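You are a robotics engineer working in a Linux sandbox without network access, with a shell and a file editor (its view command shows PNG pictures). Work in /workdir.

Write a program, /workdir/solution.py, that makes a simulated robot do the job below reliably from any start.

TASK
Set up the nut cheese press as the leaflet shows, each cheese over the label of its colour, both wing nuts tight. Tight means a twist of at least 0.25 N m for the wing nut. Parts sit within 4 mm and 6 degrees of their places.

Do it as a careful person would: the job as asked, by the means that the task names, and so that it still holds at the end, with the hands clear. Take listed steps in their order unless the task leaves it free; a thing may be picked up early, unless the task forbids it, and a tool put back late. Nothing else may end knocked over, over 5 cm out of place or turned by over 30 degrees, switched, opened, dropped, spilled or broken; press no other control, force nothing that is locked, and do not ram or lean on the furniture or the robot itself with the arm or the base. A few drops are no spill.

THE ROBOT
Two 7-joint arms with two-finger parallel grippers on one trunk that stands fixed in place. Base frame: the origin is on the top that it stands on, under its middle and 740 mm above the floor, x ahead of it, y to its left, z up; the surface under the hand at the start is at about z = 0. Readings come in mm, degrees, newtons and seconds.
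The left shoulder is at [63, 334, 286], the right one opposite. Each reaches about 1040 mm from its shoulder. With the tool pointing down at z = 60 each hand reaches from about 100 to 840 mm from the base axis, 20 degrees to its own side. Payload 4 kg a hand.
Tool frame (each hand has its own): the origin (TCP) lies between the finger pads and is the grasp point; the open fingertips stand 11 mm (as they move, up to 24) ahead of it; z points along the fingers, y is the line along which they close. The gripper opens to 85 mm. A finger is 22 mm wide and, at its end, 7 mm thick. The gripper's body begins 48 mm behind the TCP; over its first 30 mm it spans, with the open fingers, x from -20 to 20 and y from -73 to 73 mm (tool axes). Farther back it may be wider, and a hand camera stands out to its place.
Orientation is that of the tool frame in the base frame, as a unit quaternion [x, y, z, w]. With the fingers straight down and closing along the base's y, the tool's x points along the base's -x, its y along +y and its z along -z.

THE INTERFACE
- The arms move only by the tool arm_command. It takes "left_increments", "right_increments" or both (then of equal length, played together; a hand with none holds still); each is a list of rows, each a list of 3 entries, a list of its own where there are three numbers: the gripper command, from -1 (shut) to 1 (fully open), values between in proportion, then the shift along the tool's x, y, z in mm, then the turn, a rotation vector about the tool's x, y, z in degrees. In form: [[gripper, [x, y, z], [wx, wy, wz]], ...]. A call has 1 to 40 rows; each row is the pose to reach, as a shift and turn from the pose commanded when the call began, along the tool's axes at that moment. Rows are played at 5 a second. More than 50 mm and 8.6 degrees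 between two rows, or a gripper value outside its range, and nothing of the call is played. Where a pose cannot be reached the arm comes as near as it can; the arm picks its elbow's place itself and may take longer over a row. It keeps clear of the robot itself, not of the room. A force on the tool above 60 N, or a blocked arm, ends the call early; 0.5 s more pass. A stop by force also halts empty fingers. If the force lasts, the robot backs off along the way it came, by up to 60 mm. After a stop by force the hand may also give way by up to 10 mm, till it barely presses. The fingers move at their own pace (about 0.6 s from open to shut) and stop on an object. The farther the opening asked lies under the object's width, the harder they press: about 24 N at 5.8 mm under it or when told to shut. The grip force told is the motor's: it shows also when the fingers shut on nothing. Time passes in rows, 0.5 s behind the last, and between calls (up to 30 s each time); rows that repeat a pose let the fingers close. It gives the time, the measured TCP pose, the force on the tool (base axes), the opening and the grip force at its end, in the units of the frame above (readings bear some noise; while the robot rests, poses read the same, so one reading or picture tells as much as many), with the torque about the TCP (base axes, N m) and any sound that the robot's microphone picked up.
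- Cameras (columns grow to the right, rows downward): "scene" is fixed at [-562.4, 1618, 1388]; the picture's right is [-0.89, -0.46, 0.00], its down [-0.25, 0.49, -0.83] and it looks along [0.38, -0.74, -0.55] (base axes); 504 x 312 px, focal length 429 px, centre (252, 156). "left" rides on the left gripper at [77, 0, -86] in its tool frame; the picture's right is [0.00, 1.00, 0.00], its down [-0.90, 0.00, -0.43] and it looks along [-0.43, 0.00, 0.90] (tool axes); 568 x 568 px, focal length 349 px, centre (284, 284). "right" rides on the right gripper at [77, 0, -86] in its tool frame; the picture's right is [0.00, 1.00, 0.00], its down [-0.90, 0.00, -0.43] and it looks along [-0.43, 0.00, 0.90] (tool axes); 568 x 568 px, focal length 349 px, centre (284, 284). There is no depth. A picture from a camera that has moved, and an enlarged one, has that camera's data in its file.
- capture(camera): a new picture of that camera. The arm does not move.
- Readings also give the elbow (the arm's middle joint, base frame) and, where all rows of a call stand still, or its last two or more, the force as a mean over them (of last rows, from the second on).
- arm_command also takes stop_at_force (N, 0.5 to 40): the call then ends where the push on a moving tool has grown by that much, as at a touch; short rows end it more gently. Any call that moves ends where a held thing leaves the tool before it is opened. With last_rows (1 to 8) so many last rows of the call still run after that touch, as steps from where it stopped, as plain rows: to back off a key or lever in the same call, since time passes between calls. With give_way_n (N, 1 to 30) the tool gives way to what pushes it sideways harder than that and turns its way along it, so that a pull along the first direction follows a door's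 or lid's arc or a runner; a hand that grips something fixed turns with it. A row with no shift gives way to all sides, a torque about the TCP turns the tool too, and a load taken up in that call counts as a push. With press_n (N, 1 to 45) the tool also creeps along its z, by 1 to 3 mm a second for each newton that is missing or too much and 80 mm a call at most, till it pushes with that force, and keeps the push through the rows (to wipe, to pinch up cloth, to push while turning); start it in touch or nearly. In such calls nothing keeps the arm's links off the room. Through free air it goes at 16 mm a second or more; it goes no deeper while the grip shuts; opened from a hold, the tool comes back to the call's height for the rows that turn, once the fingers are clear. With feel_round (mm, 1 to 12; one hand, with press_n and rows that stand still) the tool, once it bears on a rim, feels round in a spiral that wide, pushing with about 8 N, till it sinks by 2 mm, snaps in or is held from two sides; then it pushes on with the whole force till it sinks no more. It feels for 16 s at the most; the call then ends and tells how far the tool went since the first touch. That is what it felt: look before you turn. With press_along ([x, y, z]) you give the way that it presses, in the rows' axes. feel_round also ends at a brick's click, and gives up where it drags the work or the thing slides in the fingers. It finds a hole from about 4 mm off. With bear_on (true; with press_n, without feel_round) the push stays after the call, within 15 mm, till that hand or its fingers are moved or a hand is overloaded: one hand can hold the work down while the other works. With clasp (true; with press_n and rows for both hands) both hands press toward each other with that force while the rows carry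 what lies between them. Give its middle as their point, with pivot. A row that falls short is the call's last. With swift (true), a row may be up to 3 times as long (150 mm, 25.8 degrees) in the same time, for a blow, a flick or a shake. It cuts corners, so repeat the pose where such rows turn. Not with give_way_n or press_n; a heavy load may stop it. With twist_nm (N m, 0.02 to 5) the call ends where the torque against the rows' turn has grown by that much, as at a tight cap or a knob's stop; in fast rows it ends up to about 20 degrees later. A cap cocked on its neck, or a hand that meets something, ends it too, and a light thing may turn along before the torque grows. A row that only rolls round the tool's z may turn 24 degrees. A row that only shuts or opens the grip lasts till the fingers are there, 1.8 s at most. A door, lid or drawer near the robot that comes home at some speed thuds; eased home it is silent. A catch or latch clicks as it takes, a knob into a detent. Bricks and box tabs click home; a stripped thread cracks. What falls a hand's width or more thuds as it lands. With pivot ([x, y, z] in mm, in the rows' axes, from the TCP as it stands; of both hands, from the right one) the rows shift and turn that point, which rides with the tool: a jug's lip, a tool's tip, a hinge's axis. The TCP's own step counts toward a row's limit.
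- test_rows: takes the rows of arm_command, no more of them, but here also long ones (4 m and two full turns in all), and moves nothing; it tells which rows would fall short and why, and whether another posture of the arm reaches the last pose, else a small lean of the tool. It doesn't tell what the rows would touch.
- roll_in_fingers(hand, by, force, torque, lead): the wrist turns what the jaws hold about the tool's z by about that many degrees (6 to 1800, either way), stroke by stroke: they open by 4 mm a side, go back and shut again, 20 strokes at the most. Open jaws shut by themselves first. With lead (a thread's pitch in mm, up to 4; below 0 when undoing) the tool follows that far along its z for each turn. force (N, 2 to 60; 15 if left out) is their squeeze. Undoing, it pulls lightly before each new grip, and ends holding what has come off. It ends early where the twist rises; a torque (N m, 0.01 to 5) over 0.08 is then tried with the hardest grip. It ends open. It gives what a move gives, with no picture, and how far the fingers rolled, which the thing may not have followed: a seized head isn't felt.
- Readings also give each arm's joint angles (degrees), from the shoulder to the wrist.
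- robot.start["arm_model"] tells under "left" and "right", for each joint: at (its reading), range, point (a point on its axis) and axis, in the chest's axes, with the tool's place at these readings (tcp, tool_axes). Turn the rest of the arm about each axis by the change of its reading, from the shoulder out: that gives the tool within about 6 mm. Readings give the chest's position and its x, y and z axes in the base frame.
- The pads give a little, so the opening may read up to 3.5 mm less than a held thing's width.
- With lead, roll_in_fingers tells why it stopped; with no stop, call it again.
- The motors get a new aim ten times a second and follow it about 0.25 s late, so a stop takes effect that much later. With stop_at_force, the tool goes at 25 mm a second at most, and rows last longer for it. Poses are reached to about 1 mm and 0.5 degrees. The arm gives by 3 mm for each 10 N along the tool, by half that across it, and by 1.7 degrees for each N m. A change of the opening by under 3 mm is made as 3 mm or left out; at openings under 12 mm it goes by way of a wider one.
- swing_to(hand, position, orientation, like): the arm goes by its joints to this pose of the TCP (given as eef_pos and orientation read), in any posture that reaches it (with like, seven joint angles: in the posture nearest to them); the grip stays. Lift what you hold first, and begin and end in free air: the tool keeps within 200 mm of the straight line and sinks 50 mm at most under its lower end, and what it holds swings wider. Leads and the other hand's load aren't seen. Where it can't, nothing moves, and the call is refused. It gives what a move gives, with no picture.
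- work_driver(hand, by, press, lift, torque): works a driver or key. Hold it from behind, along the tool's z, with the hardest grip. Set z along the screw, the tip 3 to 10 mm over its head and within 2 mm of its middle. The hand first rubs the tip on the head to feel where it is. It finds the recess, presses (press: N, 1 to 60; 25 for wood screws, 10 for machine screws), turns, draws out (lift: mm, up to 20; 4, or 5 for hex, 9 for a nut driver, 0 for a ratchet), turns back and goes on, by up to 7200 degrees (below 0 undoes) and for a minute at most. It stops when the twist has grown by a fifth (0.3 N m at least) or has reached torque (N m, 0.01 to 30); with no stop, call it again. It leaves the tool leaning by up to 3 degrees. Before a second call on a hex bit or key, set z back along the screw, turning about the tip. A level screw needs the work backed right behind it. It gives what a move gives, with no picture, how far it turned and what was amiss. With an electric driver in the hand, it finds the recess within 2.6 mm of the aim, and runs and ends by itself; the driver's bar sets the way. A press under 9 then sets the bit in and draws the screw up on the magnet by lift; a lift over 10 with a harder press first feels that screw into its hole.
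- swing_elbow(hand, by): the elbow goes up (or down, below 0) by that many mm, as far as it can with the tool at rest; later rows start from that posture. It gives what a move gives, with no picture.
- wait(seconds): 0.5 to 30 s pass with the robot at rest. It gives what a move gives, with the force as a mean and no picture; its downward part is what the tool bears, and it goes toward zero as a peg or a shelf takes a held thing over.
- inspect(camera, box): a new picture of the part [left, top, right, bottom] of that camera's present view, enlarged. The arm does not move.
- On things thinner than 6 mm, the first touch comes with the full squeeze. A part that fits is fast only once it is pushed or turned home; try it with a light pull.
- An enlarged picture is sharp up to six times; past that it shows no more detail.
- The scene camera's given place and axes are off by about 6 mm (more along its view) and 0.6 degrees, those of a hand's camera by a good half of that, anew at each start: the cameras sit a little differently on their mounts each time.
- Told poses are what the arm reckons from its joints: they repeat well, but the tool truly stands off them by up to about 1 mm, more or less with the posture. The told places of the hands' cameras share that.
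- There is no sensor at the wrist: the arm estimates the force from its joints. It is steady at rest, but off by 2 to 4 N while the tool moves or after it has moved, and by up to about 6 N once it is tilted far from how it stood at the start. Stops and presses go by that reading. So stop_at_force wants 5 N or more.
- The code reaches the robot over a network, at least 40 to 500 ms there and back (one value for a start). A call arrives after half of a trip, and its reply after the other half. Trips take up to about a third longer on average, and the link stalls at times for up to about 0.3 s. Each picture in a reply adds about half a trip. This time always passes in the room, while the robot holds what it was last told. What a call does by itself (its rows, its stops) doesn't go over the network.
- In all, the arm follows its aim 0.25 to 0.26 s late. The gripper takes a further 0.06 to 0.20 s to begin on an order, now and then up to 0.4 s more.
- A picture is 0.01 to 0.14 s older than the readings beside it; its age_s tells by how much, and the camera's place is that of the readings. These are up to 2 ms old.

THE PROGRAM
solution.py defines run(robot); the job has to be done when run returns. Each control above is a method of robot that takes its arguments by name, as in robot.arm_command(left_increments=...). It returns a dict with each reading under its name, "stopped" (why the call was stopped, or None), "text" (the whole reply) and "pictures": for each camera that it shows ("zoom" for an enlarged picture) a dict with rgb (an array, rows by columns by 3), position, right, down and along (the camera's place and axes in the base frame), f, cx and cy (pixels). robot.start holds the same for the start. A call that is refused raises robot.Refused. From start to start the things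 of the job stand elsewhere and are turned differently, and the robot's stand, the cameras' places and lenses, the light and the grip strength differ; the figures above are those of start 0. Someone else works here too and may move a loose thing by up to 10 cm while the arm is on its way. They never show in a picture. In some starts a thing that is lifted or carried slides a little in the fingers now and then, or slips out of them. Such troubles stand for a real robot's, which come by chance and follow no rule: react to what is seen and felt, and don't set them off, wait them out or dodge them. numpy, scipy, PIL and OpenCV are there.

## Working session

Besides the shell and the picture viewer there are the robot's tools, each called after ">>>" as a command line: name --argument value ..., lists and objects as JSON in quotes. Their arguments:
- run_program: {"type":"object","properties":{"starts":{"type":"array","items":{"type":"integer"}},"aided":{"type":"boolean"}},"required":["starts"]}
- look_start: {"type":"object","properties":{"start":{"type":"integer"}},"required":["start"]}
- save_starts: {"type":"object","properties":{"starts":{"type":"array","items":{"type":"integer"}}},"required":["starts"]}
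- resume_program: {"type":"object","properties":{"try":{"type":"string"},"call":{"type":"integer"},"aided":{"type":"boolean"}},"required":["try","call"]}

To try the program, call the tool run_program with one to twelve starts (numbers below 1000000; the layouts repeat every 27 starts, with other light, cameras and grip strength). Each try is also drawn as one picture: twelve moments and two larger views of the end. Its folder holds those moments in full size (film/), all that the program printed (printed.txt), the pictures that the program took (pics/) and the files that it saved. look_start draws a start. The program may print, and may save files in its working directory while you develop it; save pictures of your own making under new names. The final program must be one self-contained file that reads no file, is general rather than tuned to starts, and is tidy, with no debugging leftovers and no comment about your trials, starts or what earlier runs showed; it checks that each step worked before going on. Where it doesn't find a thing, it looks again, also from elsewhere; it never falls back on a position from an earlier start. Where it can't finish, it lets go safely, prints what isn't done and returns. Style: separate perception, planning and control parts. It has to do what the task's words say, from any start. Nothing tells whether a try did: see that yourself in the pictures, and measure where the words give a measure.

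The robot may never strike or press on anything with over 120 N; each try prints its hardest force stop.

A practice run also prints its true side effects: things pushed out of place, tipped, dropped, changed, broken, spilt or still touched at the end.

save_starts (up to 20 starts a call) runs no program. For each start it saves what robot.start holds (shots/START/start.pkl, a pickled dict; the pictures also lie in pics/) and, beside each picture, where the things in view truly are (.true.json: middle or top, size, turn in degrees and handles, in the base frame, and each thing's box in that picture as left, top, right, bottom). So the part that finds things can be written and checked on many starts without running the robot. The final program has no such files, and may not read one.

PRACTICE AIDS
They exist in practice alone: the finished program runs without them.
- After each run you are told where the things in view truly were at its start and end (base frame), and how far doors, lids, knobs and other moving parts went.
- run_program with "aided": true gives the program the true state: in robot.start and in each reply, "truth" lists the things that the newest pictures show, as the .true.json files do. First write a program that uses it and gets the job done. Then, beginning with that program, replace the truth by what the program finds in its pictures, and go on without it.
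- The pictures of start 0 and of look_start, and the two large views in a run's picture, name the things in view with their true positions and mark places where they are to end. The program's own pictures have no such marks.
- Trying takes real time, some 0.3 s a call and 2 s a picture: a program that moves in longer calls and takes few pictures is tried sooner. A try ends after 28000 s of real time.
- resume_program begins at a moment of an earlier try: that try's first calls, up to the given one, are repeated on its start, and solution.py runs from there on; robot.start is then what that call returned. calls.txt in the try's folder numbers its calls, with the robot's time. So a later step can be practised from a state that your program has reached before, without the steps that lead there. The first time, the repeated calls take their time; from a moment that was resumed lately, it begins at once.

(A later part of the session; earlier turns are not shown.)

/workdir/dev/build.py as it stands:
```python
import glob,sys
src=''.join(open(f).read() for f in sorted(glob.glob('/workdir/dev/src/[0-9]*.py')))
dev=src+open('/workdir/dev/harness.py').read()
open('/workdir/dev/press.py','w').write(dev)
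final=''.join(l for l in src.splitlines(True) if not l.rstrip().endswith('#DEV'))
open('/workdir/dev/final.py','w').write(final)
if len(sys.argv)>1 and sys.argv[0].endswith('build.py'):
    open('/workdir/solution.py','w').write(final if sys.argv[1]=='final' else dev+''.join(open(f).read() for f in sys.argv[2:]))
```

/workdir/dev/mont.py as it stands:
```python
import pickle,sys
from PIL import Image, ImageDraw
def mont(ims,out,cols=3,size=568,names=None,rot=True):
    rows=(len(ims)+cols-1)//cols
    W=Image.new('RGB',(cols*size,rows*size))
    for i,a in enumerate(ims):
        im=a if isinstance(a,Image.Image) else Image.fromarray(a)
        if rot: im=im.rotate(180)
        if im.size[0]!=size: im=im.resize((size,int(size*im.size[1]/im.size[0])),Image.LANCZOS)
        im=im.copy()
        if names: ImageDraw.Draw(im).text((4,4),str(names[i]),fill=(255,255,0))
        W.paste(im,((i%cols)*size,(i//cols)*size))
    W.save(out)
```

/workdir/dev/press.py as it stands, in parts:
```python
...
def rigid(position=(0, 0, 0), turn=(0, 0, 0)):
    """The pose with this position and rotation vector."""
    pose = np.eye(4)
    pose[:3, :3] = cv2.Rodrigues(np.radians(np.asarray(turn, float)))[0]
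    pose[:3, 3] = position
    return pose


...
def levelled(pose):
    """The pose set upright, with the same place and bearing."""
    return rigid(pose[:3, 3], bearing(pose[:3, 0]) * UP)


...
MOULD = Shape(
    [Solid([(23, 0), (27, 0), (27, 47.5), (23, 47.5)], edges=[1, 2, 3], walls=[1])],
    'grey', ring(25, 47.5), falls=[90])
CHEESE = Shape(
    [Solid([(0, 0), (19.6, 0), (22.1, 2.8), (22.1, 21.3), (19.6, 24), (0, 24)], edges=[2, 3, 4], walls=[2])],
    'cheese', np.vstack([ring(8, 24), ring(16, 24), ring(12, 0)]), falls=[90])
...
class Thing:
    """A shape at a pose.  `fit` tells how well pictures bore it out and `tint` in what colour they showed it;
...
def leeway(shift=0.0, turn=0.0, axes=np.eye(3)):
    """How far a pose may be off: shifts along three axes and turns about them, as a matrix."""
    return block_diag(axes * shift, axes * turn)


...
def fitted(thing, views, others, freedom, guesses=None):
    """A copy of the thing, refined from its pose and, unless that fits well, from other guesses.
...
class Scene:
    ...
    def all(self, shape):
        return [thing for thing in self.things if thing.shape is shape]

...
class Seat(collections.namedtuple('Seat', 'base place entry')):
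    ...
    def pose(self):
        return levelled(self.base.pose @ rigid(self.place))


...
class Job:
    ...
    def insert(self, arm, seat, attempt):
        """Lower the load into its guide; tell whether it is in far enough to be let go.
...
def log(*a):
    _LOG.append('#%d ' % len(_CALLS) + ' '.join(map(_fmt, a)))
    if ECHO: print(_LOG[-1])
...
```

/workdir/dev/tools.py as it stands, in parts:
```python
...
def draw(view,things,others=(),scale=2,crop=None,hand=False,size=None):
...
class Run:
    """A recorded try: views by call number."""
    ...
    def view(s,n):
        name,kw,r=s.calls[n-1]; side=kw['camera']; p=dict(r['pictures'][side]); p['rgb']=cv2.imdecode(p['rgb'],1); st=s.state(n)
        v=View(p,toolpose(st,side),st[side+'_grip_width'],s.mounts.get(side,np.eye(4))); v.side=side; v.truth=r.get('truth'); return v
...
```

View /workdir/runs/041_start118/film.png

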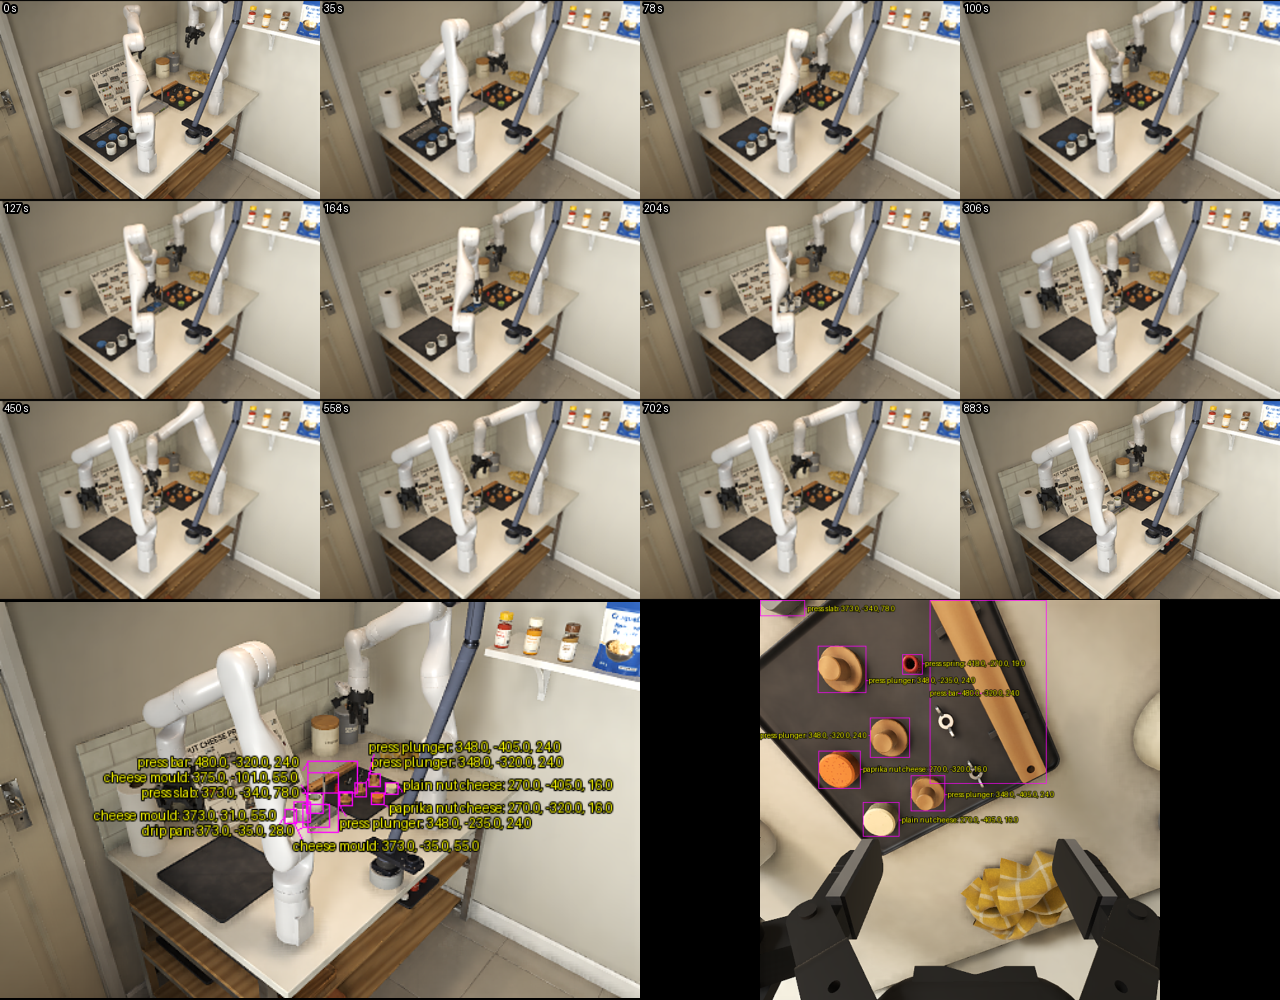

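```bash
cd /workdir; cat > /tmp/r118.py <<'E'
import sys; sys.path.insert(0,'/workdir/dev')
from tools import *
R=Run('041_start118'); ims=[]
for n in (110,114,118):
    sc=R.scene(n); v=R.view(n); m=sc.all(MOULD); m=[t for t in sc.press if t.shape is MOULD][0]
    print(n,m.pose[:3,3])
    ch=Thing('cheese',CHEESE,levelled(m.pose@rigid((0,0,6))))
    others=[t for t in sc.things if not(t.shape is CHEESE)]
    seen=fitted(ch,[v],others,leeway(1.5,(1.5,1.5,1)))
    mm=fitted(m,[v],[t for t in others if t is not m]+[seen],leeway((2,2,0)))
    print(seen.fit,seen.pose[:3,3],'mould',mm.fit,mm.pose[:3,3])
    ims.append(draw(v,[],crop=(m.middle,45),size=420)); ims.append(draw(v,[seen,mm],others=[t for t in others if t is not m],crop=(m.middle,45),size=420))
im=np.vstack([np.hstack(ims[0::2]),np.hstack(ims[1::2])]); cv2.imwrite('/tmp/m.png',im[...,::-1])
E
python /tmp/r118.py; echo; for f in runs/03[79]_start*/log.txt runs/041_start*/log.txt; do grep -H " check " $f; done | python -c "
import sys,re,numpy as np,collections
D=collections.defaultdict(list)
for l in sys.stdin:
    m=re.match(r'runs/(\S+)/log.txt:#(\d+) check (.*?) ([\d.]+) \[(.*?)\] ([\d.]+)',l)
    o=np.array(m[5].split(),float); D[m[3]].append((m[1],m[2],float(m[4]),np.hypot(*o[:2]),o[2],float(m[6])))
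for k,v in D.items():
    a=np.array([x[2:] for x in v if x[2]>0.5 and x[0]!='041_start118'])
    print(k,len(v),len(a),'fit min %.2f p5 %.2f'%(a[:,0].min(),np.percentile(a[:,0],5)),'xy p50 %.1f p95 %.1f max %.1f'%(*np.percentile(a[:,1],(50,95,100)),),'z %.1f..%.1f'%(a[:,2].min(),a[:,2].max()),'lean p95 %.1f max %.1f'%(*np.percentile(a[:,3],(95,100)),))
    for x in v:
        if x[0]!='041_start118' and not(x[2]>0.5 and x[3]<3.5 and abs(x[4])<2.8 and x[5]<5): print('    ',x[0],x[1],np.round(x[2:],2))
"
```

```text
110 [ 373.99 -100.6    31.3 ]
0.650343578308534 [ 377.36 -101.9    35.93] mould 0.7620794724427605 [ 376.03 -101.34   31.3 ]
114 [ 373.99 -100.6    31.3 ]
0.7269945126610673 [ 377.19 -102.86   35.48] mould 0.8023528338113495 [ 375.98 -102.71   31.3 ]
118 [ 373.99 -100.6    31.3 ]
0.5894235768215706 [ 377.32 -101.76   36.59] mould 0.750812959606953 [ 375.69 -101.66   31.3 ]

drip pan 37 35 fit min 0.69 p5 0.72 xy p50 0.5 p95 0.8 max 1.0 z -1.6..0.8 lean p95 0.9 max 1.2
     039_start118 50 [0.24 2.16 3.7  1.67]
drain plate 111 105 fit min 0.59 p5 0.63 xy p50 0.7 p95 1.2 max 1.6 z -0.7..2.6 lean p95 2.2 max 3.3
     039_start119 54 [ 0.13  1.35 -2.47  2.27]
     039_start123 55 [ 0.16  0.69 -1.54  0.63]
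     041_start128 45 [ 0.13  3.01 -3.31  3.34]
mould 111 105 fit min 0.70 p5 0.72 xy p50 0.8 p95 1.5 max 1.6 z -1.1..0.4 lean p95 0.6 max 1.8
     037_start105 88 [0.22 0.32 0.14 0.92]
     037_start105 101 [ 0.29  0.44 -0.05  1.09]
     037_start105 132 [0.45 0.6  0.03 1.85]
cheese 143 105 fit min 0.63 p5 0.66 xy p50 1.1 p95 2.0 max 3.0 z -1.6..0.2 lean p95 1.5 max 2.8
     037_start107 112 [0.31 1.14 0.76 0.4 ]
     037_start107 116 [ 0.28  0.28 -2.14  0.58]
     037_start107 129 [ 0.33  1.04 -0.62  0.44]
     037_start107 133 [ 0.23  1.88 -2.05  0.67]
     037_start107 137 [0.35 1.85 1.72 0.39]
     037_start107 149 [0.23 1.35 1.02 1.45]
     037_start107 153 [0.32 1.83 0.08 0.46]
     037_start107 167 [0.23 2.11 0.72 0.23]
     037_start107 172 [0.33 1.72 0.69 0.73]
     037_start107 184 [0.22 3.66 0.18 0.35]
     037_start107 188 [0.36 2.41 1.22 0.17]
     037_start107 201 [0.28 1.49 0.77 1.19]
     037_start107 205 [0.39 1.42 0.57 0.72]
     037_start107 225 [0.26 1.97 0.94 0.66]
     037_start107 229 [ 0.38  1.31 -1.13  1.43]
     037_start107 246 [0.25 1.93 0.51 0.53]
     037_start107 259 [ 0.29  0.67 -0.85  0.96]
     037_start107 263 [0.26 1.15 0.18 0.17]
     039_start115 151 [ 0.26  3.09 -3.32  1.46]
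plunger 110 109 fit min 0.52 p5 0.59 xy p50 0.8 p95 1.7 max 2.2 z -2.2..4.2 lean p95 3.5 max 5.1
     037_start103 160 [0.52 0.82 3.39 5.1 ]
     039_start120 164 [0.62 0.33 4.17 3.35]
     039_start123 153 [0.18 1.51 0.26 2.37]
     041_start127 143 [0.61 1.14 3.6  3.56]
     041_start128 167 [0.58 0.4  3.08 4.2 ]
bar 36 35 fit min 0.77 p5 0.79 xy p50 0.6 p95 1.1 max 1.2 z -1.9..-0.5 lean p95 0.4 max 0.4
     041_start128 201 [0.24 3.07 0.76 1.02]
spring 71 70 fit min 0.54 p5 0.57 xy p50 0.6 p95 1.1 max 1.7 z -2.4..1.2 lean p95 1.7 max 2.2
     041_start128 233 [ 0.04  2.48 -0.31  5.06]
```

View /tmp/m.png

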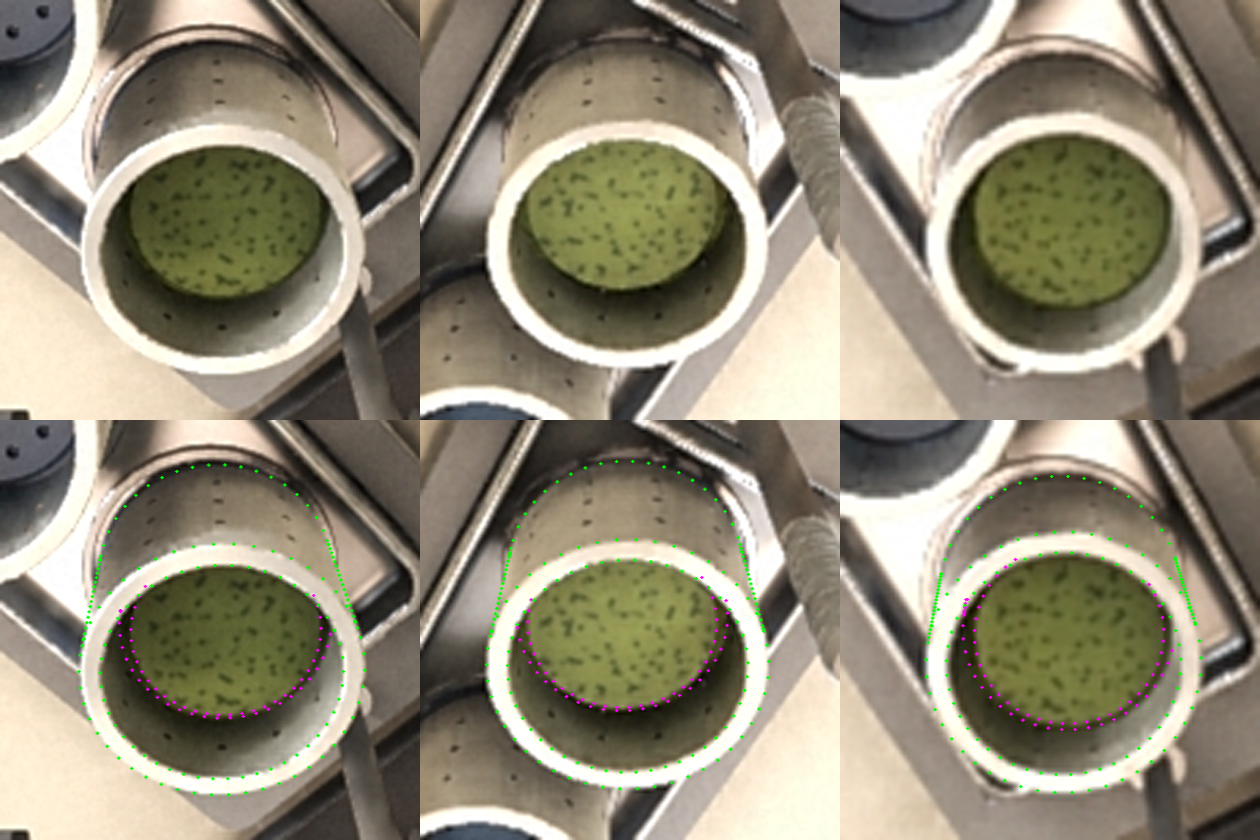

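```bash
cd /workdir; for s in 126 128 129 131 132; do echo "=== $s"; grep -v "peak\| find \|[0-9] fallen " runs/041_start$s/log.txt | grep -B4 -A12 "MISHAP" | cut -c1-190 | grep -v "^#[0-9]* elbow" ; done | head -220
```

```text
=== 126
#112    r t=229.2 n=15 [ 273.7 -403.2   95.9  210.3   -5.8   10.4] e [-0.42 -0.06  0.07] [0.3 0.1 0.3] w 58.20 0.00 F [2.3 1.  0.2] Tz -0.17 sw 12 q7 52 
#113 follow cheese 0.82 [ 270.41 -405.53    4.  ] [ 0.35 -0.04  0.  ]  0.00
#114    r t=230.6 n=1 [ 274.7 -402.9   61.8  209.8   -5.8   10.5] e [-0.19  0.22  0.03] [0.2 0.1 0.1] w 58.20 0.00 F [ 0.9 -0.2  1.8] Tz -0.35 sw 13 q7 55 
#115    r t=232.2 n=6 [ 275.  -403.4   49.1  209.8   -5.8   10.2] e [ 0.34  0.01 13.3 ] [ 0.2 -0.2  0.1] w 58.20 0.10 F [0.2 0.7 2. ] Tz -0.11 sw 13 q7 56 stop_at_force stopped in row 5 (rig
#115 MISHAP the fingers met something at the cheese
#116    r t=233.3 n=2 [ 274.4 -403.5   78.9  209.7   -5.5   10.2] e [-0.26 -0.09 -0.2 ] [ 0.4 -0.3 -0. ] w 58.20 0.10 F [-0.8  0.2  1. ] Tz -0.39 sw 12 q7 53 
#117    r t=235.1 n=5 [ 291.6 -393.2  154.8  210.     0.3    0.1] e [-0.46 -0.17 -0.53] [0.3 0.1 0. ] w 85.10 0.00 F [ 0.9  0.1 -0.5] Tz -0.13 sw 3 q7 53 
#119    r t=239.3 n=16 [ 270.6 -431.1  154.9   90.     0.3   -0. ] e [ 0.19 -0.57 -0.43] [ 0.3 -0.   0. ] w 85.10 0.10 F [1.7 0.3 0.8] Tz -0.35 sw 5 q7 -53 
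#120 sought cheese 0.77 [ 291.57 -426.93   16.  ] 0.00 
#120 grasp cheese 4.54 [ 293.23 -425.26   35.07   45.25   -4.26    4.22]
#121    r t=248.6 n=9 [ 293.4 -425.5   94.5   45.4   -4.2    4.3] e [ 0.17 -0.24 -0.57] [0.1 0.1 0.1] w 58.20 0.10 F [-0.5  0.9  1.4] Tz -0.20 sw 20 q7 -86 
#123 follow cheese 0.80 [ 291.57 -426.82    4.  ] [-0.    0.11  0.  ]  0.25
#124    r t=252.0 n=1 [ 292.5 -425.4   61.3   45.4   -4.     4.3] e [-0.35 -0.19 -0.33] [0.2 0.1 0.2] w 58.20 0.10 F [1.7 0.7 2. ] Tz -0.09 sw 8 q7 -107 
#125    r t=253.9 n=6 [ 293.9 -424.5   34.8   45.4   -4.1    4.1] e [ 0.32  0.46 -0.6 ] [ 0.2 -0.1  0.2] w 58.20 0.10 F [0.5 0.6 2.1] Tz -0.19 sw 7 q7 -104 stop_at_force
#126    r t=255.2 n=1 [ 294.  -424.6   34.9   45.4   -4.1    4.1] e [ 0.42  0.36 -0.5 ] [ 0.2 -0.1  0.2] w 43.50 14.90 F [0.5 0.5 2.5] Tz -0.19 sw 7 q7 -104 
#127    r t=261.7 n=19 [350.7 -12.  128.1  88.5  -5.6   0.3] e [-0.85  0.07  0.9 ] [0.2 0.1 0. ] w 43.20 15.00 F [ 1.3 -0.2  0.7] Tz -0.40 sw 3 q7 -139 
=== 128
#37    l t=95.7 n=6 [345.4 208.3  35.3 240.3  -0.2   0.1] e [ 0.48 -0.28  0.29] [-0.2  0.1  0.1] w 56.40 0.10 F [-0.4 -1.7  2.6] Tz -0.02 sw -3 q7 -67 stop_at_force
#38    l t=96.9 n=1 [345.3 208.3  35.2 240.3  -0.2   0.1] e [ 0.38 -0.28  0.19] [-0.2  0.1  0.1] w 43.90 10.10 F [-0.5 -1.9  2.9] Tz -0.02 sw -3 q7 -67 
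#39    r t=99.3 n=7 [ 419.8 -380.2  229.2  200.1   -0.     0.2] e [-0.2 -0.2 -0.8] [-0.   0.2  0.1] w 85.30 0.10 F [ 0.6  0.1 -0.2] Tz -0.16 sw -0 q7 29 
#40    l t=102.7 n=15 [407.1 162.1  76.9 235.3   0.2   0.4] e [ 47.59 236.68   2.1 ] [0.4 0.2 7.8] w 39.50 0.00 F [ 0.1 -0.8 -0.3] Tz -0.05 sw -6 q7 -70  stopped in row 5 (left hand): the he
#40 MISHAP stopped in row 5 (left hand): the held thing left the tool; the commanded pose is now the measured one
#41    l t=104.3 n=3 [406.8 162.2 107.7 235.3   0.1   0.2] e [-0.3  0.1  0.8] [-0.  -0.2 -0. ] w 50.40 0.10 F [-0.8 -0.7  0.4] Tz -0.01 sw -6 q7 -71 
#42    l t=106.1 n=4 [419.2 183.9 167.4 239.9   0.1   0.1] e [-0.36 -0.1  -0.17] [ 0.1  0.1 -0.1] w 85.30 0.10 F [ 1.1 -2.1  0.7] Tz 0.06 sw -6 q7 -74 
#44    l t=110.7 n=16 [420.3 140.8 167.6 120.1   0.2   0.1] e [0.74 0.11 0.03] [0.2 0.1 0.1] w 85.30 0.10 F [ 1.  -0.9 -0.1] Tz 0.07 sw 7 q7 26 
#45 check drain plate 0.13 [ 1.96  2.29 -3.31] 3.34 
#45 sought drain plate 0.79 [380.27 193.83  11.  ] 0.00 
#45 grasp drain plate 12.99 [380.27 193.83  34.97 119.64  -0.    -0.  ]
#46    l t=122.8 n=5 [379.8 194.   95.  119.7   0.2   0.1] e [-0.47  0.17  0.03] [0.2 0.1 0.1] w 56.40 0.00 F [-0.5 -0.2 -0.1] Tz -0.07 sw 6 q7 28 
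#47 follow drain plate 0.76 [380.49 193.66   4.  ] [ 0.22 -0.17  0.  ]  -0.36
#48    l t=124.6 n=1 [380.9 193.8  60.8 119.7   0.2   0.1] e [-0.06  0.31 -0.14] [0.2 0.1 0.2] w 56.40 0.10 F [-1.4  0.   2.2] Tz 0.00 sw 6 q7 27 
#49    l t=126.6 n=6 [380.9 193.6  35.1 119.7   0.3  -0. ] e [ 0.35  0.25 -0.01] [ 0.3 -0.   0.2] w 56.40 0.10 F [-0.2 -1.9  1.6] Tz -0.02 sw 5 q7 26 stop_at_force
#50    l t=127.8 n=1 [381.  193.4  35.6 119.7   0.1  -0.1] e [0.45 0.05 0.49] [ 0.1 -0.1  0.2] w 44.50 10.40 F [-0.3 -1.7  1.7] Tz -0.02 sw 5 q7 26 
#51    l t=133.2 n=15 [360.3 -75.6  74.7 137.3   0.2  -0.1] e [ 0.41 -0.74 -0.5 ] [ 0.1 -0.1  0. ] w 44.50 10.10 F [ 0.2 -2.5  2.5] Tz 0.04 sw 3 q7 -13 
--
#225    r t=519.2 n=1 [ 417.1 -267.5   70.6  270.2   -6.1    0.1] e [ 2.13  0.07 -3.05] [-0.1  0.1  0.8] w 30.40 0.10 F [0.6 0.1 0. ] Tz -0.01 sw -4 q7 61 
#226    r t=521.2 n=6 [ 417.6 -266.6   43.5  270.1   -6.     0.2] e [ 2.26  0.73 -3.52] [0.  0.2 0.7] w 30.40 0.10 F [ 0.8 -1.4 -0.5] Tz 0.15 sw -3 q7 61 stop_at_force
#227    r t=522.6 n=1 [ 417.7 -266.6   43.8  270.2   -6.    -0. ] e [ 2.36  0.73 -3.22] [0.  0.  0.8] w 16.90 13.10 F [ 0.8 -1.5 -0.4] Tz 0.15 sw -3 q7 61 
#228    r t=525.7 n=10 [ 399.2 -204.6   90.   271.1   -6.2   -0.3] e [  25.58  -75.6  -131.09] [-0.2 -0.2 -1.1] w 11.20 0.00 F [ 0.9 -0.1 -1.2] Tz -0.14 sw -4 q7 54  stopped in row 5 (right 
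#228 MISHAP stopped in row 5 (right hand): the held thing left the tool; the commanded pose is now the measured one
#229    r t=527.3 n=3 [ 398.9 -204.3  119.9  271.1   -6.1   -0.5] e [-0.3  0.3 -0.1] [ 0.2 -0.2  0. ] w 26.50 0.00 F [ 1.2 -0.9 -1.9] Tz -0.22 sw -4 q7 56 
#230    r t=529.6 n=4 [ 399.5 -183.   172.   270.2    0.    -0.2] e [ 0.15 -0.03  0.53] [ 0.  -0.2  0.2] w 85.30 0.00 F [ 0.7 -0.4 -1.2] Tz -0.03 sw -5 q7 63 
#232    r t=534.2 n=16 [ 421.2 -220.5  171.4  150.     0.3    0.1] e [ 0.2  -0.03 -0.07] [ 0.3  0.1 -0. ] w 85.30 0.00 F [ 0.4 -0.5 -1.6] Tz -0.05 sw 5 q7 -39 
#233 check spring 0.04 [-2.47 -0.2  -0.31] 5.06 
#233 sought spring 0.46 [ 382.46 -228.83   11.88] 90.00 
#233 grasp spring 17.10 [ 394.8  -233.53   30.45  161.41   12.8    33.67]
#234    r t=561.4 n=10 [ 394.4 -233.6   90.4  161.4   13.    33.8] e [-0.4  -0.07 -0.05] [ 0.1  0.1 -0.1] w 32.50 0.10 F [ 3.   1.3 -0.1] Tz 0.09 sw 6 q7 -8 
#235 follow spring 0.57 [ 368.55 -224.38   11.88] [-0.49 -0.18  0.  ]  -109.48
#236    r t=563.2 n=1 [ 394.1 -233.4   56.   161.    13.1   33.6] e [-0.53  0.44 -0.5 ] [ 0.  0. -0.] w 32.50 0.00 F [ 1.3  1.  -0.9] Tz 0.08 sw 6 q7 -7 
#237    r t=565.2 n=6 [ 394.8 -234.3   31.1  161.    13.2   33.5] e [0.04 0.05 0.15] [ 0.1 -0.1 -0.1] w 32.50 0.10 F [1.8 0.3 0. ] Tz 0.11 sw 6 q7 -6 stop_at_force
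#238    r t=566.7 n=1 [ 394.8 -234.3   31.3  161.    13.2   33.5] e [0.04 0.05 0.35] [ 0.1 -0.1 -0.1] w 16.10 7.80 F [1.8 0.4 0.2] Tz 0.07 sw 6 q7 -6 
#239 held spring 0.45 [0.12 0.31 0.4 ] [0.06 0.   0.  ] 
=== 129
#245 follow wing nut 0.69 [ 417.86 -410.65    4.  ] [ 0.61 -0.39  0.  ]  90.43
#246    r t=609.4 n=1 [ 418.2 -410.1   57.1   90.6    0.1    0.1] e [0.39 0.11 0.45] [0.1 0.1 0.3] w 34.50 0.10 F [1.3 0.6 0.4] Tz 0.28 sw 9 q7 -57 
#247    r t=611.7 n=6 [ 418.  -410.9   30.4   90.6    0.2    0. ] e [ 0.53 -0.14 -0.27] [0.2 0.  0.3] w 34.50 0.00 F [ 1.7  0.7 -0.8] Tz 0.26 sw 8 q7 -55 stop_at_force
#248    r t=613.3 n=1 [ 418.  -410.9   30.6   90.6    0.2    0. ] e [ 0.53 -0.14 -0.07] [0.2 0.  0.3] w 0.00 26.70 F [ 1.8  0.7 -0.9] Tz 0.26 sw 8 q7 -55 
#248 MISHAP the fingers missed the wing nut
#249    r t=615.3 n=3 [ 417.8 -410.6   61.2   90.6    0.1   -0.1] e [0.33 0.16 0.53] [ 0.1 -0.1  0.3] w 51.50 0.00 F [ 0.3  0.6 -1.7] Tz 0.09 sw 9 q7 -57 
#250    r t=617.4 n=5 [ 418.8 -436.3  155.3   90.3    0.2    0. ] e [ 0.94 -0.65  0.51] [0.2 0.  0.3] w 85.20 0.00 F [ 2.1  0.6 -1.9] Tz 0.08 sw 9 q7 -60 
#252    r t=622.5 n=16 [ 439.9 -398.1  154.5  210.4   -0.1   -0.1] e [ 0.39  0.05 -0.29] [-0.1 -0.1  0.4] w 85.20 0.00 F [ 1.2  0.2 -0.3] Tz 0.09 sw -3 q7 38 
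#253 sought wing nut 0.62 [ 438.03 -314.35   14.37] 0.00 
#253 grasp wing nut 2.28 [ 438.03 -314.35   31.12  251.23   -0.     -0.  ]
#254    r t=656.1 n=9 [ 438.4 -313.8   90.6  251.4   -0.1    0.1] e [ 0.37  0.55 -0.52] [-0.1  0.1  0.2] w 33.50 0.10 F [ 2.5  0.9 -1.2] Tz 0.21 sw -8 q7 58 
#255 follow wing nut 0.73 [ 438.64 -314.32    4.  ] [0.61 0.03 0.  ]  71.07
#256    r t=658.3 n=1 [ 438.7 -314.5   58.1  250.8   -0.2    0. ] e [0.43 0.37 0.45] [-0.2  0.  -0.1] w 33.50 0.10 F [ 2.6 -0.2 -1.3] Tz 0.30 sw -8 q7 56 
#257    r t=660.5 n=6 [ 438.6 -314.6   30.2  250.8   -0.2    0. ] e [ 0.39  0.1  -0.47] [-0.2  0.  -0.1] w 33.50 0.10 F [ 3.2 -0.2 -2.8] Tz 0.45 sw -8 q7 54 stop_at_force
#258    r t=662.0 n=1 [ 438.6 -314.7   30.5  250.8   -0.1   -0.1] e [ 0.39 -0.   -0.17] [-0.1 -0.1 -0.1] w 17.20 36.80 F [ 3.4  0.  -2.6] Tz 0.45 sw -8 q7 54 
#259    r t=668.9 n=20 [383.6  99.  206.4 323.5   0.1  -0. ] e [ 0.25 -0.65 -0.63] [ 0.1  0.1 -0.1] w 17.20 36.90 F [ 1.2  0.7 -0.7] Tz 0.08 sw -23 q7 75 
=== 131
#122 follow cheese 0.90 [ 265.78 -320.96    4.  ] [ 0.23 -0.93  0.  ]  0.00
#123    r t=240.0 n=1 [ 269.7 -319.2   62.5  209.7   -6.    10.6] e [-1.64  0.3   0.03] [-0.1  0.2  0. ] w 57.60 0.00 F [ 0.9 -0.2  0.2] Tz 0.21 sw 0 q7 16 
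#124    r t=241.8 n=6 [ 270.6 -318.7   35.   209.8   -6.    10.6] e [-0.87  0.21 -0.8 ] [-0.1  0.2  0.1] w 57.60 0.00 F [ 0.6 -0.8  0.5] Tz 0.18 sw 1 q7 15 stop_at_force
#125    r t=242.9 n=1 [ 270.  -319.    35.6  209.8   -6.    10.5] e [-1.47 -0.09 -0.2 ] [-0.   0.1  0.1] w 40.80 0.10 F [ 1.1 -0.7  0. ] Tz 0.07 sw 1 q7 15 
#125 MISHAP the fingers missed the cheese
#126    r t=244.3 n=3 [ 270.2 -318.2   66.   209.7   -6.    10.5] e [-1.27  0.71  0.2 ] [-0.1  0.1  0. ] w 49.60 0.00 F [ 0.2 -0.2 -0.7] Tz -0.10 sw 0 q7 16 
#127    r t=246.2 n=6 [ 286.6 -308.4  154.9  210.1   -0.2    0.2] e [-0.83  0.06 -0.43] [-0.2  0.2  0.1] w 85.10 0.00 F [-1.5 -1.3 -1. ] Tz 0.17 sw -1 q7 25 
#129    r t=250.6 n=17 [ 264.8 -345.5  155.3   89.8    0.3   12.1] e [-0.98  0.46 -0.03] [ 0.2  0.1 -0.3] w 85.10 0.00 F [-0.1 -0.5 -0.1] Tz -0.12 sw 2 q7 -82 
#130 sought cheese 0.82 [ 291.11 -234.69   16.  ] 0.00 
#130 grasp cheese 3.91 [ 293.25 -235.69   35.07  154.92    2.54    5.43]
#131    r t=262.6 n=12 [ 292.1 -235.6   94.9  155.     2.6    5.3] e [-1.15  0.09 -0.17] [ 0.  -0.1  0.1] w 58.40 0.10 F [-0.1 -1.3 -0.4] Tz 0.26 sw -0 q7 -33 
#132 follow cheese 0.86 [ 290.77 -234.6     4.  ] [-0.35  0.1   0.  ]  4.92
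#133    r t=263.9 n=1 [ 292.8 -235.6   61.1  154.9    2.6    5.4] e [-1.25  0.09 -0.13] [ 0.1 -0.   0.1] w 58.40 0.10 F [-0.1 -1.  -1.2] Tz 0.18 sw -1 q7 -31 
#134    r t=265.7 n=6 [ 293.  -235.6   35.3  154.9    2.6    5.4] e [-1.15  0.09  0.1 ] [ 0.1 -0.   0.1] w 58.40 0.10 F [ 0.  -1.9  0.2] Tz 0.22 sw -2 q7 -29 stop_at_force
#135    r t=266.9 n=1 [ 292.9 -235.6   35.2  154.9    2.6    5.3] e [-1.25  0.09  0.  ] [ 0.  -0.1  0.1] w 43.50 5.90 F [-0.3 -1.9  0.4] Tz 0.19 sw -2 q7 -29 
#136    r t=272.4 n=16 [388.3  49.9 127.9 129.4   4.7   3.8] e [-0.82  0.78  0.4 ] [0.1 0.2 0.2] w 43.50 6.00 F [-1.  -0.5 -0.1] Tz 0.40 sw 7 q7 -83 
#137 held cheese 0.77 [-0.19  0.39  0.89] [-0.11 -0.2  -0.  ] 
--
#233    r t=431.8 n=1 [ 413.  -340.5   56.9   88.9    0.1    0.1] e [-1.64  0.21 -1.15] [ 0.1  0.1 -0.1] w 34.40 0.10 F [-1.3 -1.7 -0.3] Tz 0.29 sw 6 q7 -74 
#234    r t=433.6 n=6 [ 413.1 -341.1   31.5   88.9    0.1    0.1] e [-1.54  0.13 -0.77] [ 0.1  0.1 -0.1] w 34.40 0.10 F [-0.9 -1.5 -0.6] Tz 0.20 sw 5 q7 -72 stop_at_force
#235    r t=434.8 n=1 [ 413.  -341.1   31.3   88.9    0.1    0.1] e [-1.64  0.13 -0.97] [ 0.1  0.1 -0.1] w 17.30 22.40 F [-0.9 -1.5 -0.5] Tz 0.19 sw 5 q7 -72 
#236    r t=438.2 n=37 [ 401.7 -341.3   54.6  103.1    0.1   -0.1] e [  15.8  -212.32 -153.23] [ -0.2  -0.1 160.3] w 0.00 16.50 F [ 0.1 -1.8 -0.8] Tz 0.15 sw 4 q7 -63  stopped in row 5 (righ
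#236 MISHAP stopped in row 5 (right hand): the held thing left the tool; the commanded pose is now the measured one
#237    r t=439.8 n=3 [ 401.6 -341.    84.7  103.3    0.1   -0.1] e [-0.1  0.3  0.1] [-0.  -0.   0.3] w 52.80 0.10 F [ 0.  -1.  -2.1] Tz 0.05 sw 4 q7 -65 
#238    r t=441.9 n=6 [ 401.6 -366.3  162.5   90.1   -0.1    0.2] e [-0.11 -0.09 -0.06] [-0.1  0.2  0.1] w 85.10 0.10 F [-1.  -0.1 -0.5] Tz 0.18 sw 5 q7 -76 
#240    r t=445.9 n=16 [ 423.6 -329.7  162.6  210.    -0.2   -0.1] e [ 0.24 -0.99  0.04] [-0.2 -0.1  0. ] w 85.10 0.10 F [-0.6 -1.  -1.4] Tz 0.12 sw -4 q7 26 
#241 sought wing nut 0.67 [ 429.55 -339.4    12.65] 90.00 
#241 grasp wing nut 31.86 [ 447.9  -338.7    30.32  183.15   -1.18   35.99]
#242    r t=478.7 n=10 [ 447.8 -339.    89.8  183.1   -1.3   36.2] e [-0.1  -0.3  -0.52] [-0.2  0.2  0. ] w 54.40 0.00 F [ 1.3 -1.1  1.6] Tz -0.09 sw -2 q7 3 
#243 follow wing nut 0.68 [ 420.65 -339.63   12.65] [1.45 0.29 0.  ]  91.32
#244    r t=480.3 n=1 [ 449.1 -338.8   56.4  181.4    0.1   36.3] e [-0.38  0.11 -0.44] [ 0.2  0.2 -0.1] w 54.40 0.00 F [-0.2 -1.4  1.2] Tz 0.01 sw -2 q7 2 
#245    r t=482.1 n=6 [ 449.3 -339.4   30.4  181.4    0.2   36.1] e [-0.46 -0.09 -0.35] [ 0.3  0.1 -0.2] w 54.40 0.10 F [ 1.1 -1.9  2.1] Tz -0.02 sw -1 q7 2 stop_at_force
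#246    r t=483.1 n=1 [ 449.5 -339.4   30.6  181.4    0.2   36. ] e [-0.26 -0.09 -0.15] [ 0.3 -0.  -0.2] w 36.50 0.00 F [ 1.1 -2.   2.2] Tz -0.03 sw -1 q7 2 
#246 MISHAP the fingers missed the wing nut
#247    r t=484.6 n=3 [ 449.4 -339.4   61.3  181.4    0.2   35.9] e [-0.36 -0.09  0.55] [ 0.3 -0.1 -0.2] w 54.40 0.00 F [ 1.2 -1.1  0.9] Tz -0.20 sw -1 q7 2 
#248    r t=487.3 n=10 [ 455.8 -339.7  153.9  179.8    0.1    0.2] e [-0.21 -0.3  -0.32] [ 0.1  0.2 -0.2] w 85.10 0.00 F [-1.9 -1.2 -0.7] Tz -0.08 sw -1 q7 1 
#250    r t=491.4 n=16 [ 418.7 -360.8  154.4   60.    -0.    -0.2] e [0.19 0.25 0.18] [-0.  -0.2  0. ] w 85.10 0.10 F [-1.7 -1.9 -0.9] Tz -0.02 sw 10 q7 -101 
#251 sought wing nut 0.69 [ 426.06 -338.23   11.04] 90.36 
#252    r t=522.6 n=2 [ 413.9 -359.5  154.3   60.1   -0.1   -0.2] e [0.34 0.38 0.62] [-0.1 -0.2  0.1] w 85.10 0.10 F [-1.3 -1.8 -1.1] Tz -0.19 sw 9 q7 -101 
#254    r t=526.6 n=16 [ 451.3 -338.7  153.7  180.1   -0.2    0.1] e [ 0.24 -0.47  0.02] [-0.2  0.1  0.1] w 85.10 0.00 F [-0.9 -1.1 -0.8] Tz 0.02 sw -1 q7 1 
#255 sought wing nut 0.69 [ 426.03 -338.34   11.15] 90.26 
#255 grasp wing nut 33.75 [ 438.87 -336.31   29.01  190.58   -2.29   18.15]
#256    r t=558.8 n=7 [ 438.3 -336.6   89.1  190.5   -2.1   18.2] e [-0.57 -0.29  0.09] [ 0.1  0.  -0.1] w 54.40 0.00 F [-1.1 -0.1  0.4] Tz 0.07 sw -2 q7 8 
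#257 follow wing nut 0.69 [ 415.52 -340.59   11.2 ] [-0.31 -0.38  0.  ]  99.06
#258    r t=560.3 n=1 [ 439.5 -337.1   55.3  189.3   -2.1   18.4] e [ 0.29 -0.15  0.39] [-0.2  0.2 -0. ] w 54.40 0.00 F [-1.3 -0.7  0.6] Tz 0.23 sw -2 q7 7 
#259    r t=562.1 n=6 [ 438.1 -336.8   28.7  189.4   -2.1   18.4] e [-0.26  0.29  0.08] [-0.2  0.2  0.1] w 54.40 0.00 F [-0.2 -0.7  0.2] Tz 0.12 sw -2 q7 6 stop_at_force
=== 132
#153    r t=311.0 n=1 [ 347.9 -320.5   70.2  239.9   -0.1    0.1] e [-0.62 -1.03 -0.47] [-0.1  0.1  0.3] w 35.50 0.10 F [1.7 2.1 0.3] Tz 0.08 sw 3 q7 68  head pan, tilt: [3.9, 61.3]
#154    r t=312.8 n=6 [ 347.9 -321.4   44.3  239.9    0.     0. ] e [-0.76 -1.54 -0.4 ] [0.  0.  0.3] w 35.50 0.10 F [-0.4  2.8  1.2] Tz 0.03 sw 2 q7 70 stop_at_force head pan, tilt: [3.9, 6
#155    r t=313.8 n=1 [ 348.4 -321.1   44.2  239.9    0.     0. ] e [-0.26 -1.24 -0.5 ] [0.  0.  0.3] w 21.50 18.20 F [1.  1.2 1.2] Tz 0.06 sw 2 q7 70  head pan, tilt: [3.9, 61.3]
#156    r t=316.6 n=17 [ 323.7 -268.1   72.6  239.7   -0.1   -0.2] e [ -23.04 -247.8   -63.9 ] [-0.1 -0.2 -0.2] w 17.80 0.00 F [1.4 1.1 1.7] Tz -0.11 sw 3 q7 57  head pan, tilt: [3.9, 61.3] 
#156 MISHAP stopped in row 4 (right hand): the held thing left the tool; the commanded pose is now the measured one
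#157    r t=318.1 n=3 [ 324.2 -267.9  103.2  239.9    0.    -0.3] e [0.5 0.2 0.6] [ 0.2 -0.   0.2] w 31.40 0.10 F [0.4 3.6 0.6] Tz -0.24 sw 3 q7 55  head pan, tilt: [3.9, 61.3]
#158    r t=319.6 n=4 [ 336.7 -246.1  166.9  239.9    0.1    0.3] e [ 0.43  0.41 -0.5 ] [ 0.1  0.3 -0.1] w 85.10 0.00 F [ 1.1  2.4 -0.2] Tz -0.08 sw 1 q7 47  head pan, tilt: [3.9, 61.3]
#160    r t=323.7 n=16 [ 336.7 -289.4  167.4  120.1    0.     0.3] e [ 0.43  0.41 -0.  ] [0.  0.3 0.1] w 85.10 0.10 F [-0.6  2.6  1.5] Tz -0.06 sw 4 q7 -60  head pan, tilt: [3.9, 61.3]
#161 sought plunger 0.76 [ 340.83 -309.12   23.8 ] 0.00 
#161 grasp plunger 0.00 [ 340.83 -309.12   44.23  120.      0.      0.  ]
#162    r t=327.7 n=4 [ 341.  -309.3  104.   120.     0.2    0. ] e [ 0.17 -0.18 -0.23] [ 0.2  0.  -0. ] w 36.30 0.00 F [-1.   3.3  3.2] Tz 0.02 sw 9 q7 -44  head pan, tilt: [3.9, 61.3]
#163 follow plunger 0.86 [ 340.73 -308.58    4.  ] [-0.1   0.54  0.  ]  0.00
#164    r t=328.9 n=1 [ 340.  -308.1   70.2  120.     0.1    0.2] e [-0.56  0.3  -0.27] [ 0.1  0.2 -0. ] w 36.30 0.00 F [1.2 3.8 2.7] Tz 0.07 sw 9 q7 -38  head pan, tilt: [3.9, 61.3]
#165    r t=330.7 n=6 [ 341.7 -309.2   44.1  120.     0.2    0. ] e [ 0.41 -0.32 -0.4 ] [ 0.2  0.  -0. ] w 36.30 0.00 F [0.8 1.2 2.4] Tz 0.06 sw 8 q7 -34 stop_at_force head pan, tilt: [3.9, 
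#166    r t=331.9 n=1 [ 341.5 -309.3   44.1  120.     0.2    0. ] e [ 0.21 -0.42 -0.4 ] [ 0.2  0.  -0. ] w 21.80 18.30 F [0.8 1.3 2.5] Tz 0.07 sw 7 q7 -34  head pan, tilt: [3.9, 61.3]
#167    r t=337.3 n=16 [347.2 -20.8 136.5 120.    0.1  -0.1] e [-0.03  0.38  0.1 ] [-0.1 -0.1 -0.1] w 21.80 18.70 F [1.1 5.7 0.6] Tz 0.00 sw 16 q7 -86  head pan, tilt: [3.9, 61.3]
#168 held plunger 0.58 [-0.09  0.46  0.52] [-0.55 -0.32 -0.  ] 
```

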